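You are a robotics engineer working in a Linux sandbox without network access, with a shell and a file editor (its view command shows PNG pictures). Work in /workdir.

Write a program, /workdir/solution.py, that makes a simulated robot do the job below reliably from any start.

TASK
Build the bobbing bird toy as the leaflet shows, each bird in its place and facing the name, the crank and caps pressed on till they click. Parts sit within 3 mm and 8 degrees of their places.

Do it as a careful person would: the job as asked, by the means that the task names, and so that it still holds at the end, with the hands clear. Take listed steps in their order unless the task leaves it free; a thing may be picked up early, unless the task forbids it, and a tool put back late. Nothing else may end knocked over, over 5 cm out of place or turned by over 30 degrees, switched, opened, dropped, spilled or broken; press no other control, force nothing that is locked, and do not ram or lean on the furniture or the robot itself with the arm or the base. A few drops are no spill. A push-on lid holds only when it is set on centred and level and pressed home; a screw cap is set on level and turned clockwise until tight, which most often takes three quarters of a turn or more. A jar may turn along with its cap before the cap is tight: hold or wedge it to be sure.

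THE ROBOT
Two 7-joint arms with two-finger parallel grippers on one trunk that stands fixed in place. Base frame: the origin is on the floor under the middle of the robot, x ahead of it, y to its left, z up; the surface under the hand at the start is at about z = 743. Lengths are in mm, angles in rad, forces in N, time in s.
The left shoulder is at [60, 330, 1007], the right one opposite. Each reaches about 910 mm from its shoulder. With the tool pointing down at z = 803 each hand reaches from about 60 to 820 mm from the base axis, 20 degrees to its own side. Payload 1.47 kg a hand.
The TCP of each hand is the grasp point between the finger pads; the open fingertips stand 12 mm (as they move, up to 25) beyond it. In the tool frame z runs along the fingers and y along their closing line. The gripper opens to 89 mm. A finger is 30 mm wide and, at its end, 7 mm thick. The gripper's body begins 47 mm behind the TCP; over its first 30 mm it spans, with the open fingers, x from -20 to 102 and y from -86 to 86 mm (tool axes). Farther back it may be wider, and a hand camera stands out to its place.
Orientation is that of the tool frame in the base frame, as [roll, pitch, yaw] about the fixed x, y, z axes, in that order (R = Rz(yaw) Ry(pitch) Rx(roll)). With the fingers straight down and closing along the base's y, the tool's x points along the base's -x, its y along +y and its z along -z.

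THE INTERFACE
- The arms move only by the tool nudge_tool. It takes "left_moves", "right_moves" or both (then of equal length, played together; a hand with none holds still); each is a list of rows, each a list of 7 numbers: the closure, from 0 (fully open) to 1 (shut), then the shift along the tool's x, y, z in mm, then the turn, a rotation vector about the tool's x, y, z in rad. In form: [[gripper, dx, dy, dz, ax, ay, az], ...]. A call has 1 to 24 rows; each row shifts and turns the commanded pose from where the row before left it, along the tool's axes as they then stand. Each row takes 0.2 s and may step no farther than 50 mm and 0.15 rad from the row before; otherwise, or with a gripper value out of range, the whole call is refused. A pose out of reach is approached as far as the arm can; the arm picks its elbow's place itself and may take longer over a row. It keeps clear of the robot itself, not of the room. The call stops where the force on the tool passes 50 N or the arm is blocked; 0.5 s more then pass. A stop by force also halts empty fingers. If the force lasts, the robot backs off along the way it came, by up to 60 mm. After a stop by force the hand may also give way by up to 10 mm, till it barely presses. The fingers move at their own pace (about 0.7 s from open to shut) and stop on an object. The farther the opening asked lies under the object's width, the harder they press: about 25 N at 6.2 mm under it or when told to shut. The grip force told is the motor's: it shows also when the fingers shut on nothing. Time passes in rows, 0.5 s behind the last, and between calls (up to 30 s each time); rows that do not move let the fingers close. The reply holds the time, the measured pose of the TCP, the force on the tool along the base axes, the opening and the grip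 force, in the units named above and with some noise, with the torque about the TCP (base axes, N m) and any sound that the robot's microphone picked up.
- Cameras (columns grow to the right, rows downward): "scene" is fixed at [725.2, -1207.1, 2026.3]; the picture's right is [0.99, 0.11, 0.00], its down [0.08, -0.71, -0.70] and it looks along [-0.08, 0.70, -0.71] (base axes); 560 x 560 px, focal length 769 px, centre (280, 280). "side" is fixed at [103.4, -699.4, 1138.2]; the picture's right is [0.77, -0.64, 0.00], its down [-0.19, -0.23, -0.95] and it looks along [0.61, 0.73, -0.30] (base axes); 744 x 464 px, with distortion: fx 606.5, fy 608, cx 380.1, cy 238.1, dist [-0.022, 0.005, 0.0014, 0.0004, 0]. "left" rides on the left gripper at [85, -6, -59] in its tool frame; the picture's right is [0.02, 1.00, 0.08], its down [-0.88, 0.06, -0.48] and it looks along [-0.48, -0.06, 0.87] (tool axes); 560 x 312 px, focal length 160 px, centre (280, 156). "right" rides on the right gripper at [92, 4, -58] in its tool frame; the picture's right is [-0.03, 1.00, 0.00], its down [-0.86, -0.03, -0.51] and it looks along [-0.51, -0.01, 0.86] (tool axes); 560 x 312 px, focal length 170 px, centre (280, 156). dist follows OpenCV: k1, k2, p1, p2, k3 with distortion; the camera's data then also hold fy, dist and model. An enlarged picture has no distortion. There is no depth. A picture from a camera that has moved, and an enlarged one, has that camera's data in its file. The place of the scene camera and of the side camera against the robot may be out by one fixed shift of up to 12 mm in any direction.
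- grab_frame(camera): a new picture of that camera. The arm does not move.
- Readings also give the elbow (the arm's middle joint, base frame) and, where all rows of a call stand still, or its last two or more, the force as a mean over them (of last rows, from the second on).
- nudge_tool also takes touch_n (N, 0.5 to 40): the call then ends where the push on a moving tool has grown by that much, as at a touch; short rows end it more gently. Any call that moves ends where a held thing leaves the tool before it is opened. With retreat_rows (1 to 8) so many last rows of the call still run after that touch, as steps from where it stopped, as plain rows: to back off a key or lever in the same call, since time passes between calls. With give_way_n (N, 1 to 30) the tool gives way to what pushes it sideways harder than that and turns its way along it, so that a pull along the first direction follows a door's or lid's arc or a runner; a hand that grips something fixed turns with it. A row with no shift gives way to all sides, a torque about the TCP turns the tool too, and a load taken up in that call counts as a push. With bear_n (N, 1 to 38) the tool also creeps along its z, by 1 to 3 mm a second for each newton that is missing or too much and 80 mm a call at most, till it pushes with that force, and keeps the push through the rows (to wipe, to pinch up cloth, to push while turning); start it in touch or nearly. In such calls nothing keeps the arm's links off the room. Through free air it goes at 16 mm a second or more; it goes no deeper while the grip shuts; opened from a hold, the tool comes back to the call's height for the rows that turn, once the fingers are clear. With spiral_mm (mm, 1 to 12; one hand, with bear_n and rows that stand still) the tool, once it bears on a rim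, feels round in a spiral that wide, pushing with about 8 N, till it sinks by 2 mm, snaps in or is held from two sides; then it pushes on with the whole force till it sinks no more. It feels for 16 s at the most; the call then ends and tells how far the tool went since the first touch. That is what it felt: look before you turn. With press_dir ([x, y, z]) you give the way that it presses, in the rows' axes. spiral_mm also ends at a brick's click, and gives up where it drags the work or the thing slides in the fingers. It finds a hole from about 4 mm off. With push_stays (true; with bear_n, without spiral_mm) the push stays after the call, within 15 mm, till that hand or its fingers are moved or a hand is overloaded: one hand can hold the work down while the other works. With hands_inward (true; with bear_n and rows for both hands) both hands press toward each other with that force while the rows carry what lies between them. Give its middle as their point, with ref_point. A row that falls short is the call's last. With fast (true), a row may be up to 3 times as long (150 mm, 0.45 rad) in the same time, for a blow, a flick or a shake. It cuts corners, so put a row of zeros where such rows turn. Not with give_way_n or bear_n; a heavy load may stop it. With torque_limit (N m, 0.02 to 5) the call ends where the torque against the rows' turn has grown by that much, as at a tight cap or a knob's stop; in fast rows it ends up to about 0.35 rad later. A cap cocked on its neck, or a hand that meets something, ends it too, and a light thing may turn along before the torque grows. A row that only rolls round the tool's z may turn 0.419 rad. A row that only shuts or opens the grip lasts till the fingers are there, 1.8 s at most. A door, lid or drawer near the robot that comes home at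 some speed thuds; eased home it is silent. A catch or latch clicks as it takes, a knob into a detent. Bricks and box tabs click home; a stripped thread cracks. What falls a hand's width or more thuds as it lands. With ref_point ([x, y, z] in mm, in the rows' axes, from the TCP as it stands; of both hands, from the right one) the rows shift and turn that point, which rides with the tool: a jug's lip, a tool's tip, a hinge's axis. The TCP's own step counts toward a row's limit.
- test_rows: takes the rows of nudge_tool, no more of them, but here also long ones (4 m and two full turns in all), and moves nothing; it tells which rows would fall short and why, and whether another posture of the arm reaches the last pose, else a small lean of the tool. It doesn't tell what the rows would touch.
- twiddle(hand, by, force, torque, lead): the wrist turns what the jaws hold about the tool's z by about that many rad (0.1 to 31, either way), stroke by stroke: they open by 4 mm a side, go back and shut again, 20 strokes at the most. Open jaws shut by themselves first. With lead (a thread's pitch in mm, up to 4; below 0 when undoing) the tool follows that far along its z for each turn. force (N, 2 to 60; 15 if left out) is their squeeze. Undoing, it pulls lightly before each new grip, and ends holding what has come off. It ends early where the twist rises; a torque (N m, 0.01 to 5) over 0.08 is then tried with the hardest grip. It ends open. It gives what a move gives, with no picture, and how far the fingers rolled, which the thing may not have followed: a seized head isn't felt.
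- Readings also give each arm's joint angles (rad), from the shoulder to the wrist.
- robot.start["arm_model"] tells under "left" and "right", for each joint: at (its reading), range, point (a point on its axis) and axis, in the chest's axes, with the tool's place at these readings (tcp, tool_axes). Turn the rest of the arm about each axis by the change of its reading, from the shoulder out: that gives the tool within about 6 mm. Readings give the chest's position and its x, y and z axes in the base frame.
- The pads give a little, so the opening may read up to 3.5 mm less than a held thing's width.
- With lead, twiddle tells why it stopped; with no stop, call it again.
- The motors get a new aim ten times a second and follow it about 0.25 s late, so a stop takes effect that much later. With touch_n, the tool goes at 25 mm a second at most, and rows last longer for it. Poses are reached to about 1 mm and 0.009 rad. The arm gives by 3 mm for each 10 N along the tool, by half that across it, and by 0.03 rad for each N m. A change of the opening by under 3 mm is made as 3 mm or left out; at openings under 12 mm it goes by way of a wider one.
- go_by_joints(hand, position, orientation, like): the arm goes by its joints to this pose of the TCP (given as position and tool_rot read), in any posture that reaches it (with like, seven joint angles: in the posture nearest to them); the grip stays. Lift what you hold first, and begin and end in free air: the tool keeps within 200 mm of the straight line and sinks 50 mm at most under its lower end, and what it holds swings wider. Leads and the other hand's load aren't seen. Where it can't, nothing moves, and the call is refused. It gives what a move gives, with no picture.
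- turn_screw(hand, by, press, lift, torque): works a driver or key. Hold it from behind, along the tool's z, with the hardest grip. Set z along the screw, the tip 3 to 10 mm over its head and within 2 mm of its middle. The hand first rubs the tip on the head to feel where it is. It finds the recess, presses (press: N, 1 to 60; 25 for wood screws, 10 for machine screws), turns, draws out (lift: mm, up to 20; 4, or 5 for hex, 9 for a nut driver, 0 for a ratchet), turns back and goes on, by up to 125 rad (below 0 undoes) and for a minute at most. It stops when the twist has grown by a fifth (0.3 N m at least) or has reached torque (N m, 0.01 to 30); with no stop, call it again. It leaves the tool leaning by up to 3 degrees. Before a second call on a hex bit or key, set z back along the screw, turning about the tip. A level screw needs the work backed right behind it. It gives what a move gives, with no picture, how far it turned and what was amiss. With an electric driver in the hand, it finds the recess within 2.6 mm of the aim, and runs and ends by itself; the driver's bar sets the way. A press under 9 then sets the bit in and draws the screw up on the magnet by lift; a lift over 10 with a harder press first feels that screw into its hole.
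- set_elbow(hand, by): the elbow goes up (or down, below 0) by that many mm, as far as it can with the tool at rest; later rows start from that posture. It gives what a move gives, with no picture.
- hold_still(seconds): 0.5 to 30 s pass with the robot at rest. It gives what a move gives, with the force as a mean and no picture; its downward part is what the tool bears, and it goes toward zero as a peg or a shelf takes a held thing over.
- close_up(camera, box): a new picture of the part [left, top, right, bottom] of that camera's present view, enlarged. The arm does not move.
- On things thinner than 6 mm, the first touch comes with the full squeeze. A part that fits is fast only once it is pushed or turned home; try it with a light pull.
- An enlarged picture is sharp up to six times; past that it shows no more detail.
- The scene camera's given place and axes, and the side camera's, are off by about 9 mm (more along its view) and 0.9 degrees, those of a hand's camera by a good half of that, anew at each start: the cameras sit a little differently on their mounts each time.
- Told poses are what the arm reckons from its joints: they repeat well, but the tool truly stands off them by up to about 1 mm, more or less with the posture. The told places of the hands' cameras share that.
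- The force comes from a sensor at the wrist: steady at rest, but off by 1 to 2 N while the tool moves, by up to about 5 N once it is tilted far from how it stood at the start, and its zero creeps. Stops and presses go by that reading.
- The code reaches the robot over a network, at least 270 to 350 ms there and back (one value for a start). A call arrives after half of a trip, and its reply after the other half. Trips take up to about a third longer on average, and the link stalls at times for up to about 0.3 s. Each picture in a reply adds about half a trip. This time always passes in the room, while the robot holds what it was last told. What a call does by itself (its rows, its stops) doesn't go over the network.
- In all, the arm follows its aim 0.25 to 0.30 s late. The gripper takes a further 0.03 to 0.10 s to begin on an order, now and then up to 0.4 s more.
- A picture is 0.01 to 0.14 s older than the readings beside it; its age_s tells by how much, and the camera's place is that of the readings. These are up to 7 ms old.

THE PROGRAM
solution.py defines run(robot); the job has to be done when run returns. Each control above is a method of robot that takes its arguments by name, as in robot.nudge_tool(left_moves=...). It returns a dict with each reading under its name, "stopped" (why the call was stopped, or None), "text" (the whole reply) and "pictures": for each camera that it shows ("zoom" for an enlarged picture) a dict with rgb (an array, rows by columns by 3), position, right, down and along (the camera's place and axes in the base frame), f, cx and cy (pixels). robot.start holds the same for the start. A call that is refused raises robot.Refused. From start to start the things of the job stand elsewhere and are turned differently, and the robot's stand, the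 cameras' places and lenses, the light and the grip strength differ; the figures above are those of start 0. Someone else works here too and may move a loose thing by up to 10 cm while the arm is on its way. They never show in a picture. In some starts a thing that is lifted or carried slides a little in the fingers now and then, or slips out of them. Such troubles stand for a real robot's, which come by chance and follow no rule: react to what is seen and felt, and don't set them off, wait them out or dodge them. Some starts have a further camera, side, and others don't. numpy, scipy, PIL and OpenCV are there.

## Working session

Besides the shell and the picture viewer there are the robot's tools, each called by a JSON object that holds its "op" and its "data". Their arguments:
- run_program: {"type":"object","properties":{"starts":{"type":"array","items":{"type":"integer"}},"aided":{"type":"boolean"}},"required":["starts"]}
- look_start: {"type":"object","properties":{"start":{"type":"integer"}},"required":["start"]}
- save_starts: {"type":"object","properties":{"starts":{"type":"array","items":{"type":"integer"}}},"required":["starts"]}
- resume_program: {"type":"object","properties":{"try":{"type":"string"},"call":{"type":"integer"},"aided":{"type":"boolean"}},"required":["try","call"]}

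Start 0 reads:
time_s: 0.0
left_position: [425.2, 182.2, 1065.0]
left_tool_rot: [3.141, -0.001, 3.142]
left_ft_force: [0.0, 0.0, 0.0]
left_ft_torque: [0.0, 0.0, 0.0]
left_finger_gap: 88.7
left_grasp_force: 0.0
left_joint angles: [0.602, -0.293, -0.187, 2.054, -0.054, 1.377, -2.707]
left_elbow: [35.9, 358.1, 1301.9]
right_position: [443.3, -133.0, 1044.2]
right_tool_rot: [-3.141, 0.0, -3.142]
right_ft_force: [0.0, 0.0, 0.0]
right_ft_torque: [0.0, 0.0, 0.0]
right_finger_gap: 88.7
right_grasp_force: 0.0
right_joint angles: [1.136, -0.202, -0.6, 1.995, -0.117, 1.318, -2.567]
right_elbow: [80.0, -357.1, 1303.0]
chest position: [0.0, -0.1, 1007.1]
chest axes: [[1.0, 0.0001, 0.0], [-0.0001, 1.0, 0.0], [0.0, 0.0, 1.0]]
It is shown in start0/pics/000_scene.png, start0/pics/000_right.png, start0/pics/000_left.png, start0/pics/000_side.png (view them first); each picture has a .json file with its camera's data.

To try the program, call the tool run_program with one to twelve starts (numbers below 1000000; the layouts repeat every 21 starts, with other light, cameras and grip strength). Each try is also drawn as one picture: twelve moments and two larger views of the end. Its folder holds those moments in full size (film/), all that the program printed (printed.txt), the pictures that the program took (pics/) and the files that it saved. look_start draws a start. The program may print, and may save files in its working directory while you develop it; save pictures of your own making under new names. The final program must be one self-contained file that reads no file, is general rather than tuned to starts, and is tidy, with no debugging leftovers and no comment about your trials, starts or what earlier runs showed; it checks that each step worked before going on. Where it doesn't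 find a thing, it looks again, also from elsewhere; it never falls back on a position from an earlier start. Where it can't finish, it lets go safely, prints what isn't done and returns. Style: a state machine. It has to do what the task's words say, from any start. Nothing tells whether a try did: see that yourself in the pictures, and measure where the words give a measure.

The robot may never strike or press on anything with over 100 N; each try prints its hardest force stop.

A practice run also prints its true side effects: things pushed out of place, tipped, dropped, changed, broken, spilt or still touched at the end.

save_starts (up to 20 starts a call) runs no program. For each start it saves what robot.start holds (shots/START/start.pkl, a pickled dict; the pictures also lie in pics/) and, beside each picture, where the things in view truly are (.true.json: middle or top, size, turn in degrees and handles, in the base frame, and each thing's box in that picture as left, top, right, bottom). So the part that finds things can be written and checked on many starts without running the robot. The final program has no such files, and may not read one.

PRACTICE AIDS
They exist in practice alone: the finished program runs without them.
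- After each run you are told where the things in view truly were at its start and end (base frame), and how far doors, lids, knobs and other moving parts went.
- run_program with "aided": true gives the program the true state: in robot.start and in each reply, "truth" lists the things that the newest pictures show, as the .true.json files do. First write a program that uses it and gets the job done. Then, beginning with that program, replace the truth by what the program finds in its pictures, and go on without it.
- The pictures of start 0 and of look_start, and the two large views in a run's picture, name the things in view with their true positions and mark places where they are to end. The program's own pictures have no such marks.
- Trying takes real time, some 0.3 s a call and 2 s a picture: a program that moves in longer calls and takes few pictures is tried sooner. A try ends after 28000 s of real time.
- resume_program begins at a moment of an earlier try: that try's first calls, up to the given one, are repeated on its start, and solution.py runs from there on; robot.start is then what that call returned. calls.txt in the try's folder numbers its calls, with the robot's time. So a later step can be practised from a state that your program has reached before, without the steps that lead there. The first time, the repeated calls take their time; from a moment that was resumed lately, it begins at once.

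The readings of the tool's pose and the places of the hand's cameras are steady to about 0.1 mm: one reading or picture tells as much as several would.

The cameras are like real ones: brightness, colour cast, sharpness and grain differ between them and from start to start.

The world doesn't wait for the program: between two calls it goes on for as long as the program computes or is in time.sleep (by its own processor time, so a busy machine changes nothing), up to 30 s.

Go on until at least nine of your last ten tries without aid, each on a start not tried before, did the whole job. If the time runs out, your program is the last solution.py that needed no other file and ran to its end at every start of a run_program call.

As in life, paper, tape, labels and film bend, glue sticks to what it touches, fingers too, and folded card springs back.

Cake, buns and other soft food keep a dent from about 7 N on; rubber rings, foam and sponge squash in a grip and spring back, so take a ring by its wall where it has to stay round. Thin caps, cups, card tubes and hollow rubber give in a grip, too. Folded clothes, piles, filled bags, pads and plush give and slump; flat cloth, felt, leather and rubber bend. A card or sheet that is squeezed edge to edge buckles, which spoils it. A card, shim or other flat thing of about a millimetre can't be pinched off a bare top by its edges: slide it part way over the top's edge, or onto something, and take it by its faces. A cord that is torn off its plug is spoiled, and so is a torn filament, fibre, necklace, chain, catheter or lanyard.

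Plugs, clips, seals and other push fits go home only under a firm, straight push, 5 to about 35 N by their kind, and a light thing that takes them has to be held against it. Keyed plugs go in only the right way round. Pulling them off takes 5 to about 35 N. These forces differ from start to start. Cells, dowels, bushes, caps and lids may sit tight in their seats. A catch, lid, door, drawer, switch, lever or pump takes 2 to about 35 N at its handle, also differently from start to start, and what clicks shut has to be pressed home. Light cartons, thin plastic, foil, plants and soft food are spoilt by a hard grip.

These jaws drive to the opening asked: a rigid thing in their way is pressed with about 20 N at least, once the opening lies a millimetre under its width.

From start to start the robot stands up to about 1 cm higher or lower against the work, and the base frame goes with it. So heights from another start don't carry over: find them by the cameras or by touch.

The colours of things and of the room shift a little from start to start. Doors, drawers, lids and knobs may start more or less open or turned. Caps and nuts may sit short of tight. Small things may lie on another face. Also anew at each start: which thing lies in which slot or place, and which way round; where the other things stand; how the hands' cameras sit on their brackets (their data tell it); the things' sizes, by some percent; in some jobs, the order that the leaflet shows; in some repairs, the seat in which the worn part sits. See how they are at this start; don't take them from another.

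```bash
cd /workdir && ls -laR . | head -50 && for f in start0/pics/*.json; do echo $f; cat $f; echo; done; nproc; free -g; python3 -V; pip list 2>/dev/null
```

```text
.:
total 16
drwxr-xr-x  4 agent agent 4096 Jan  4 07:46 .
drwxr-xr-x 22 root  root  4096 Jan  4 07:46 ..
drwxr-xr-x  2 agent agent 4096 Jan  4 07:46 pics
drwxr-xr-x  3 agent agent 4096 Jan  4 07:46 start0

./pics:
total 8
drwxr-xr-x 2 agent agent 4096 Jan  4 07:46 .
drwxr-xr-x 4 agent agent 4096 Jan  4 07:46 ..

./start0:
total 12
drwxr-xr-x 3 agent agent 4096 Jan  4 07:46 .
drwxr-xr-x 4 agent agent 4096 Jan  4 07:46 ..
drwxr-xr-x 2 agent agent 4096 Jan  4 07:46 pics

./start0/pics:
total 1420
drwxr-xr-x 2 agent agent   4096 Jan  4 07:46 .
drwxr-xr-x 3 agent agent   4096 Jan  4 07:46 ..
-rw-r--r-- 1 agent agent    198 Jan  1  1970 000_left.json
-rw-r--r-- 1 agent agent 250408 Jan  1  1970 000_left.png
-rw-r--r-- 1 agent agent    198 Jan  1  1970 000_right.json
-rw-r--r-- 1 agent agent 247804 Jan  1  1970 000_right.png
-rw-r--r-- 1 agent agent    196 Jan  1  1970 000_scene.json
-rw-r--r-- 1 agent agent 450182 Jan  1  1970 000_scene.png
-rw-r--r-- 1 agent agent    273 Jan  1  1970 000_side.json
-rw-r--r-- 1 agent agent 474885 Jan  1  1970 000_side.png
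start0/pics/000_left.json
{"position": [339.4, 176.5, 1124.0], "right": [-0.0179, 0.9965, -0.0825], "down": [0.8779, 0.0552, 0.4757], "along": [0.4786, -0.0639, -0.8757], "f": 160.2, "cx": 280.0, "cy": 156.0, "age_s": 0.052}
start0/pics/000_right.json
{"position": [351.3, -128.2, 1102.0], "right": [0.0338, 0.9994, 0.0026], "down": [0.8622, -0.0304, 0.5057], "along": [0.5055, -0.0149, -0.8628], "f": 169.5, "cx": 280.0, "cy": 156.0, "age_s": 0.031}
start0/pics/000_scene.json
{"position": [725.2, -1207.1, 2026.3], "right": [0.9941, 0.1085, 0.0], "down": [0.0771, -0.7069, -0.7031], "along": [-0.0763, 0.699, -0.7111], "f": 769.3, "cx": 280.0, "cy": 280.0, "age_s": 0.074}
start0/pics/000_side.json
{"position": [103.4, -699.4, 1138.2], "right": [0.7705, -0.6374, 0.0], "down": [-0.1924, -0.2326, -0.9534], "along": [0.6077, 0.7346, -0.3018], "f": 606.5, "cx": 380.1, "cy": 238.1, "fy": 608.0, "dist": [-0.022, 0.005, 0.0014, 0.0004, 0], "model": "radial", "age_s": 0.111}
2
               total        used        free      shared  buff/cache   available
Mem:               3           0           3           0           0           3
Swap:              0           0           0
Python 3.13.15
```

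View /workdir/start0/pics/000_scene.png

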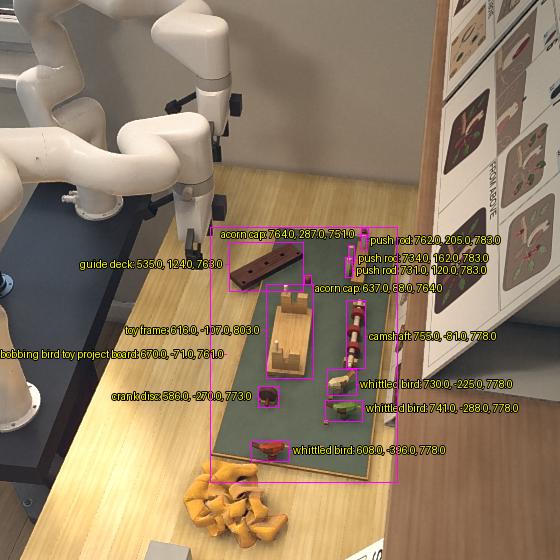

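View /workdir/start0/pics/000_right.png

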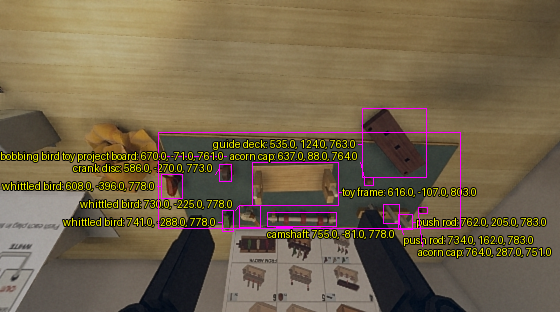

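View /workdir/start0/pics/000_left.png

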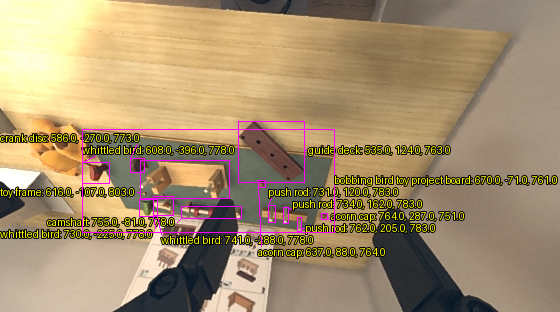

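View /workdir/start0/pics/000_side.png

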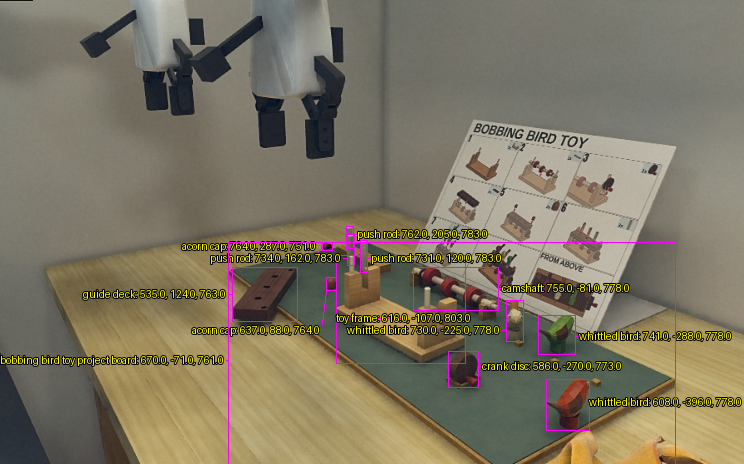

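{"op": "save_starts", "data": {"starts": [0,1,2,3,4,5,6,7,8,9,10,11,12,13,14,15,16,17,18,19]}}

```text
shots/0: start.pkl, pics/000_scene.true.json, pics/000_right.true.json, pics/000_left.true.json, pics/000_side.true.json
shots/1: start.pkl, pics/000_scene.true.json, pics/000_right.true.json, pics/000_left.true.json, pics/000_side.true.json
shots/2: start.pkl, pics/000_scene.true.json, pics/000_right.true.json, pics/000_left.true.json, pics/000_side.true.json
shots/3: start.pkl, pics/000_scene.true.json, pics/000_right.true.json, pics/000_left.true.json, pics/000_side.true.json
shots/4: start.pkl, pics/000_scene.true.json, pics/000_right.true.json, pics/000_left.true.json, pics/000_side.true.json
shots/5: start.pkl, pics/000_scene.true.json, pics/000_right.true.json, pics/000_left.true.json, pics/000_side.true.json
shots/6: start.pkl, pics/000_scene.true.json, pics/000_right.true.json, pics/000_left.true.json, pics/000_side.true.json
shots/7: start.pkl, pics/000_scene.true.json, pics/000_right.true.json, pics/000_left.true.json, pics/000_side.true.json
shots/8: start.pkl, pics/000_scene.true.json, pics/000_right.true.json, pics/000_left.true.json, pics/000_side.true.json
shots/9: start.pkl, pics/000_scene.true.json, pics/000_right.true.json, pics/000_left.true.json, pics/000_side.true.json
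shots/10: start.pkl, pics/000_scene.true.json, pics/000_right.true.json, pics/000_left.true.json, pics/000_side.true.json
shots/11: start.pkl, pics/000_scene.true.json, pics/000_right.true.json, pics/000_left.true.json, pics/000_side.true.json
shots/12: start.pkl, pics/000_scene.true.json, pics/000_right.true.json, pics/000_left.true.json, pics/000_side.true.json
shots/13: start.pkl, pics/000_scene.true.json, pics/000_right.true.json, pics/000_left.true.json, pics/000_side.true.json
shots/14: start.pkl, pics/000_scene.true.json, pics/000_right.true.json, pics/000_left.true.json, pics/000_side.true.json
shots/15: start.pkl, pics/000_scene.true.json, pics/000_right.true.json, pics/000_left.true.json, pics/000_side.true.json
shots/16: start.pkl, pics/000_scene.true.json, pics/000_right.true.json, pics/000_left.true.json, pics/000_side.true.json
shots/17: start.pkl, pics/000_scene.true.json, pics/000_right.true.json, pics/000_left.true.json, pics/000_side.true.json
shots/18: start.pkl, pics/000_scene.true.json, pics/000_right.true.json, pics/000_left.true.json, pics/000_side.true.json
shots/19: start.pkl, pics/000_scene.true.json, pics/000_right.true.json, pics/000_left.true.json, pics/000_side.true.json
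```

```bash
cd /workdir && ls -R shots | head -40; cat shots/0/pics/*scene*.true.json; python3 -c "
import numpy, scipy, cv2, PIL
print(numpy.__version__, scipy.__version__, cv2.__version__, PIL.__version__)
import pickle
d=pickle.load(open('shots/0/start.pkl','rb'))
for k,v in d.items():
    if k!='pictures': print(k, v)
for k,v in d['pictures'].items():
    print(k, {a:(b if a!='rgb' else b.shape) for a,b in v.items()})
"; python3 -c "import matplotlib"; python3 -c "import numba"; which gcc g++ cc
```

```text
shots:
0
1
10
11
12
13
14
15
16
17
18
19
2
3
4
5
6
7
8
9

shots/0:
pics
start.pkl

shots/0/pics:
000_left.json
000_left.png
000_left.true.json
000_right.json
000_right.png
000_right.true.json
000_scene.json
000_scene.png
000_scene.true.json
000_side.json
000_side.png
000_side.true.json

{"time_s": 0.0, "things": [{"name": "toy frame", "centre": [616.0, -107.0, 803.0], "size": [191.0, 81.0, 96.0], "yaw": 90.0, "tilt": 0, "foot_top_z": [754.0, 851.0], "box": [266, 284, 313, 378]}, {"name": "camshaft", "centre": [755.0, -81.0, 778.0], "size": [35.0, 35.0, 195.0], "yaw": 176.0, "tilt": 90, "foot_top_z": [760.0, 795.0], "box": [346, 300, 365, 368]}, {"name": "guide deck", "centre": [535.0, 124.0, 763.0], "size": [181.0, 53.0, 17.0], "yaw": -136.0, "tilt": 0, "foot_top_z": [754.0, 772.0], "box": [229, 242, 303, 291]}, {"name": "push rod", "centre": [762.0, 205.0, 783.0], "size": [10.0, 10.0, 57.0], "yaw": 79.0, "tilt": 0, "foot_top_z": [754.0, 812.0], "box": [361, 234, 366, 250]}, {"name": "whittled bird", "centre": [608.0, -396.0, 778.0], "size": [22.0, 72.0, 48.0], "yaw": 91.0, "tilt": 0, "foot_top_z": [754.0, 802.0], "box": [251, 441, 289, 461]}, {"name": "push rod", "centre": [734.0, 162.0, 783.0], "size": [10.0, 10.0, 57.0], "yaw": 8.0, "tilt": 0, "foot_top_z": [754.0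, 812.0], "box": [348, 245, 354, 262]}, {"name": "whittled bird", "centre": [730.0, -225.0, 778.0], "size": [22.0, 72.0, 48.0], "yaw": -49.0, "tilt": 0, "foot_top_z": [754.0, 802.0], "box": [327, 369, 356, 395]}, {"name": "push rod", "centre": [731.0, 120.0, 783.0], "size": [10.0, 10.0, 57.0], "yaw": -117.0, "tilt": 0, "foot_top_z": [754.0, 812.0], "box": [345, 257, 352, 277]}, {"name": "whittled bird", "centre": [741.0, -288.0, 778.0], "size": [22.0, 72.0, 48.0], "yaw": 88.0, "tilt": 0, "foot_top_z": [754.0, 802.0], "box": [325, 400, 362, 421]}, {"name": "acorn cap", "centre": [764.0, 287.0, 751.0], "size": [17.0, 17.0, 19.0], "yaw": -1.0, "tilt": 90, "foot_top_z": [741.0, 762.0], "box": [361, 228, 368, 236]}, {"name": "acorn cap", "centre": [637.0, 88.0, 764.0], "size": [17.0, 17.0, 19.0], "yaw": 161.0, "tilt": 0, "foot_top_z": [754.0, 773.0], "box": [304, 275, 311, 284]}, {"name": "crank disc", "centre": [586.0, -270.0, 773.0], "size": [38.0, 38.0, 28.0], "yaw": -4.0, "tilt": 90, "foot_top_z": [753.0, 794.0], "box": [258, 386, 278, 407]}, {"name": "bobbing bird toy project board", "centre": [670.0, -71.0, 761.0], "size": [688.0, 306.0, 36.0], "yaw": -94.0, "tilt": 0, "foot_top_z": [743.0, 779.0], "box": [210, 227, 397, 482]}]}2.3.5 1.16.1 4.12.0 12.3.0
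stopped None
text time_s: 0.0
left_position: [425.2, 182.2, 1065.0]
left_tool_rot: [3.141, -0.001, 3.142]
left_ft_force: [0.0, 0.0, 0.0]
left_ft_torque: [0.0, 0.0, 0.0]
left_finger_gap: 88.7
left_grasp_force: 0.0
left_joint angles: [0.602, -0.293, -0.187, 2.054, -0.054, 1.377, -2.707]
left_elbow: [35.9, 358.1, 1301.9]
right_position: [443.3, -133.0, 1044.2]
right_tool_rot: [-3.141, 0.0, -3.142]
right_ft_force: [0.0, 0.0, 0.0]
right_ft_torque: [0.0, 0.0, 0.0]
right_finger_gap: 88.7
right_grasp_force: 0.0
right_joint angles: [1.136, -0.202, -0.6, 1.995, -0.117, 1.318, -2.567]
right_elbow: [80.0, -357.1, 1303.0]
chest position: [0.0, -0.1, 1007.1]
chest axes: [[1.0, 0.0001, 0.0], [-0.0001, 1.0, 0.0], [0.0, 0.0, 1.0]]
time_s 0.0
left_position [425.2, 182.2, 1065.0]
left_tool_rot [3.141, -0.001, 3.142]
left_ft_force [0.0, 0.0, 0.0]
left_ft_torque [0.0, 0.0, 0.0]
left_finger_gap 88.7
left_grasp_force 0.0
left_joint angles [0.602, -0.293, -0.187, 2.054, -0.054, 1.377, -2.707]
left_elbow [35.9, 358.1, 1301.9]
right_position [443.3, -133.0, 1044.2]
right_tool_rot [-3.141, 0.0, -3.142]
right_ft_force [0.0, 0.0, 0.0]
right_ft_torque [0.0, 0.0, 0.0]
right_finger_gap 88.7
right_grasp_force 0.0
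right_joint angles [1.136, -0.202, -0.6, 1.995, -0.117, 1.318, -2.567]
right_elbow [80.0, -357.1, 1303.0]
chest position [0.0, -0.1, 1007.1]
chest axes [[1.0, 0.0001, 0.0], [-0.0001, 1.0, 0.0], [0.0, 0.0, 1.0]]
arm_model {'left': {'at': [0.60231, -0.29322, -0.18623, 2.05478, -0.05445, 1.37654, -2.70683], 'range': [[-3.05433, 3.05433], [-2.02458, 2.05949], [-3.05433, 3.05433], [-0.05236, 3.15905], [-3.05433, 3.05433], [-1.65806, 3.10669], [-3.05433, 3.05433]], 'point': [[60.0, 330.0, 0.0], [60.0, 330.0, 0.0], [-9.8, 378.0, 280.5], [36.4, 358.0, 295.4], [356.6, 214.1, 304.8], [356.6, 214.1, 304.8], [425.4, 182.1, 207.8]], 'axis': [[0.0, 0.0, -1.0], [0.5666, 0.824, 0.0], [0.2382, -0.1638, -0.9573], [0.4108, 0.9102, -0.0535], [-0.8898, 0.413, 0.1941], [0.421, 0.9071, -0.0002], [0.001, -0.0003, 1.0]], 'slides': [False, False, False, False, False, False, False], 'tcp': [425.3, 182.1, 58.0], 'tool_axes': [[-1.0, -0.0002, 0.001], [-0.0002, 1.0, 0.0003], [-0.001, 0.0003, -1.0]]}, 'right': {'at': [1.13621, -0.20193, -0.60057, 1.99421, -0.11764, 1.3172, -2.56686], 'range': [[-3.05433, 3.05433], [-2.02458, 2.05949], [-3.05433, 3.05433], [-0.05236, 3.15905], [-3.05433, 3.05433], [-1.65806, 3.10669], [-3.05433, 3.05433]], 'point': [[60.0, -330.0, 0.0], [60.0, -330.0, 0.0], [35.3, -383.3, 287.0], [80.0, -357.3, 295.7], [379.4, -174.2, 284.0], [379.4, -174.2, 284.0], [443.1, -132.9, 187.0]], 'axis': [[0.0, 0.0, 1.0], [-0.9071, 0.421, 0.0], [-0.0845, -0.182, 0.9797], [-0.5152, 0.8495, 0.1134], [0.8123, 0.5262, -0.2517], [-0.5437, 0.8393, -0.0001], [-0.0006, -0.0006, -1.0]], 'slides': [False, False, False, False, False, False, False], 'tcp': [443.1, -133.0, 37.2], 'tool_axes': [[-1.0, -0.0001, 0.0006], [-0.0001, 1.0, -0.0006], [-0.0006, -0.0006, -1.0]]}}
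scene {'position': array([  725.2, -1207.1,  2026.3]), 'right': array([0.9941, 0.1085, 0.    ]), 'down': array([ 0.0771, -0.7069, -0.7031]), 'along': array([-0.0763,  0.699 , -0.7111]), 'f': 769.3, 'cx': 280.0, 'cy': 280.0, 'age_s': 0.074, 'rgb': (560, 560, 3)}
right {'position': array([ 351.3, -128.2, 1102. ]), 'right': array([0.0338, 0.9994, 0.0026]), 'down': array([ 0.8622, -0.0304,  0.5057]), 'along': array([ 0.5055, -0.0149, -0.8628]), 'f': 169.5, 'cx': 280.0, 'cy': 156.0, 'age_s': 0.031, 'rgb': (312, 560, 3)}
left {'position': array([ 339.4,  176.5, 1124. ]), 'right': array([-0.0179,  0.9965, -0.0825]), 'down': array([0.8779, 0.0552, 0.4757]), 'along': array([ 0.4786, -0.0639, -0.8757]), 'f': 160.2, 'cx': 280.0, 'cy': 156.0, 'age_s': 0.052, 'rgb': (312, 560, 3)}
side {'position': array([ 103.4, -699.4, 1138.2]), 'right': array([ 0.7705, -0.6374,  0.    ]), 'down': array([-0.1924, -0.2326, -0.9534]), 'along': array([ 0.6077,  0.7346, -0.3018]), 'f': 606.5, 'cx': 380.1, 'cy': 238.1, 'fy': 608.0, 'dist': array([-0.022 ,  0.005 ,  0.0014,  0.0004,  0.    ]), 'model': 'radial', 'age_s': 0.111, 'rgb': (464, 744, 3)}Traceback (most recent call last):
  File "<string>", line 1, in <module>
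    import matplotlib
ModuleNotFoundError: No module named 'matplotlib'
Traceback (most recent call last):
  File "<string>", line 1, in <module>
    import numba
ModuleNotFoundError: No module named 'numba'
which: no gcc in (/usr/local/sbin:/usr/local/bin:/usr/sbin:/usr/bin:/sbin:/bin)
which: no g++ in (/usr/local/sbin:/usr/local/bin:/usr/sbin:/usr/bin:/sbin:/bin)
which: no cc in (/usr/local/sbin:/usr/local/bin:/usr/sbin:/usr/bin:/sbin:/bin)
```

{"op": "save_starts", "data": {"starts": [20,21,22,23,24,25,26,27,28,29,30,31,32,33,34,35,36,37,38,39]}}

```text
shots/20: start.pkl, pics/000_scene.true.json, pics/000_right.true.json, pics/000_left.true.json, pics/000_side.true.json
shots/21: start.pkl, pics/000_scene.true.json, pics/000_right.true.json, pics/000_left.true.json, pics/000_side.true.json
shots/22: start.pkl, pics/000_scene.true.json, pics/000_right.true.json, pics/000_left.true.json, pics/000_side.true.json
shots/23: start.pkl, pics/000_scene.true.json, pics/000_right.true.json, pics/000_left.true.json, pics/000_side.true.json
shots/24: start.pkl, pics/000_scene.true.json, pics/000_right.true.json, pics/000_left.true.json, pics/000_side.true.json
shots/25: start.pkl, pics/000_scene.true.json, pics/000_right.true.json, pics/000_left.true.json, pics/000_side.true.json
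shots/26: start.pkl, pics/000_scene.true.json, pics/000_right.true.json, pics/000_left.true.json, pics/000_side.true.json
shots/27: start.pkl, pics/000_scene.true.json, pics/000_right.true.json, pics/000_left.true.json, pics/000_side.true.json
shots/28: start.pkl, pics/000_scene.true.json, pics/000_right.true.json, pics/000_left.true.json, pics/000_side.true.json
shots/29: start.pkl, pics/000_scene.true.json, pics/000_right.true.json, pics/000_left.true.json, pics/000_side.true.json
shots/30: start.pkl, pics/000_scene.true.json, pics/000_right.true.json, pics/000_left.true.json, pics/000_side.true.json
shots/31: start.pkl, pics/000_scene.true.json, pics/000_right.true.json, pics/000_left.true.json, pics/000_side.true.json
shots/32: start.pkl, pics/000_scene.true.json, pics/000_right.true.json, pics/000_left.true.json, pics/000_side.true.json
shots/33: start.pkl, pics/000_scene.true.json, pics/000_right.true.json, pics/000_left.true.json, pics/000_side.true.json
shots/34: start.pkl, pics/000_scene.true.json, pics/000_right.true.json, pics/000_left.true.json, pics/000_side.true.json
shots/35: start.pkl, pics/000_scene.true.json, pics/000_right.true.json, pics/000_left.true.json, pics/000_side.true.json
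shots/36: start.pkl, pics/000_scene.true.json, pics/000_right.true.json, pics/000_left.true.json, pics/000_side.true.json
shots/37: start.pkl, pics/000_scene.true.json, pics/000_right.true.json, pics/000_left.true.json, pics/000_side.true.json
shots/38: start.pkl, pics/000_scene.true.json, pics/000_right.true.json, pics/000_left.true.json, pics/000_side.true.json
shots/39: start.pkl, pics/000_scene.true.json, pics/000_right.true.json, pics/000_left.true.json, pics/000_side.true.json
```

```bash
cd /workdir && mkdir -p dev v && cat > dev/mont.py <<'E'
import sys, cv2, numpy as np
def mont(ims, cols, scale=1.0, labels=None):
    h=max(i.shape[0] for i in ims); w=max(i.shape[1] for i in ims)
    rows=(len(ims)+cols-1)//cols
    M=np.zeros((rows*h,cols*w,3),np.uint8)
    for k,i in enumerate(ims):
        if i.ndim==2: i=np.dstack([i]*3)
        i=i.copy()
        if labels: cv2.putText(i,str(labels[k]),(3,16),0,0.55,(0,255,255),1,cv2.LINE_AA)
        M[k//cols*h:k//cols*h+i.shape[0],k%cols*w:k%cols*w+i.shape[1]]=i
    if scale!=1: M=cv2.resize(M,None,fx=scale,fy=scale,interpolation=cv2.INTER_AREA if scale<1 else cv2.INTER_CUBIC)
    return M
if __name__=='__main__':
    out,cols,scale=sys.argv[1],int(sys.argv[2]),float(sys.argv[3])
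    fs=sys.argv[4:]
    cv2.imwrite(out,mont([cv2.imread(f) for f in fs],cols,scale,[ '/'.join(f.split('/')[-3:]).replace('pics/','').replace('.png','') for f in fs]))
E
python3 dev/mont.py v/a.png 3 1 shots/{1,2,3,4,5,6,7,8,9}/pics/000_scene.png
python3 dev/mont.py v/b.png 4 0.9 shots/{10,11,12,13,14,15,16,17,18,19,20,21}/pics/000_scene.png
python3 - <<'E'
import json,glob
for s in list(range(0,8))+[21,22]:
    T={}
    for f in glob.glob(f'shots/{s}/pics/*.true.json'):
        for t in json.load(open(f))['things']:
            T[(t['name'],tuple(t['centre']))]=t
    print('start',s)
    for k,t in sorted(T.items()):
        print('  ',t['name'][:16],t['centre'],t['size'],t['yaw'],t['tilt'],t['foot_top_z'],{a:b for a,b in t.items() if a not in('name','centre','size','yaw','tilt','foot_top_z','box')})
E
```

```text
start 0
   acorn cap [637.0, 88.0, 764.0] [17.0, 17.0, 19.0] 161.0 0 [754.0, 773.0] {}
   acorn cap [764.0, 287.0, 751.0] [17.0, 17.0, 19.0] -1.0 90 [741.0, 762.0] {}
   bobbing bird toy [670.0, -71.0, 761.0] [688.0, 306.0, 36.0] -94.0 0 [743.0, 779.0] {}
   camshaft [755.0, -81.0, 778.0] [35.0, 35.0, 195.0] 176.0 90 [760.0, 795.0] {}
   crank disc [586.0, -270.0, 773.0] [38.0, 38.0, 28.0] -4.0 90 [753.0, 794.0] {}
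   guide deck [535.0, 124.0, 763.0] [181.0, 53.0, 17.0] -136.0 0 [754.0, 772.0] {}
   push rod [731.0, 120.0, 783.0] [10.0, 10.0, 57.0] -117.0 0 [754.0, 812.0] {}
   push rod [734.0, 162.0, 783.0] [10.0, 10.0, 57.0] 8.0 0 [754.0, 812.0] {}
   push rod [762.0, 205.0, 783.0] [10.0, 10.0, 57.0] 79.0 0 [754.0, 812.0] {}
   toy frame [616.0, -107.0, 803.0] [191.0, 81.0, 96.0] 90.0 0 [754.0, 851.0] {}
   whittled bird [608.0, -396.0, 778.0] [22.0, 72.0, 48.0] 91.0 0 [754.0, 802.0] {}
   whittled bird [730.0, -225.0, 778.0] [22.0, 72.0, 48.0] -49.0 0 [754.0, 802.0] {}
   whittled bird [741.0, -288.0, 778.0] [22.0, 72.0, 48.0] 88.0 0 [754.0, 802.0] {}
start 1
   acorn cap [611.0, 499.0, 741.0] [17.0, 17.0, 18.0] 136.0 0 [731.0, 750.0] {}
   acorn cap [630.0, 254.0, 752.0] [17.0, 17.0, 18.0] 149.0 0 [743.0, 761.0] {}
   bobbing bird toy [669.0, 144.0, 749.0] [666.0, 296.0, 35.0] -80.0 0 [732.0, 767.0] {}
   camshaft [752.0, 155.0, 765.0] [34.0, 34.0, 189.0] -170.0 90 [749.0, 782.0] {}
   crank disc [638.0, -63.0, 761.0] [37.0, 37.0, 27.0] 10.0 90 [741.0, 781.0] {}Traceback (most recent call last):
  File "<stdin>", line 9, in <module>
KeyError: 'size'
```

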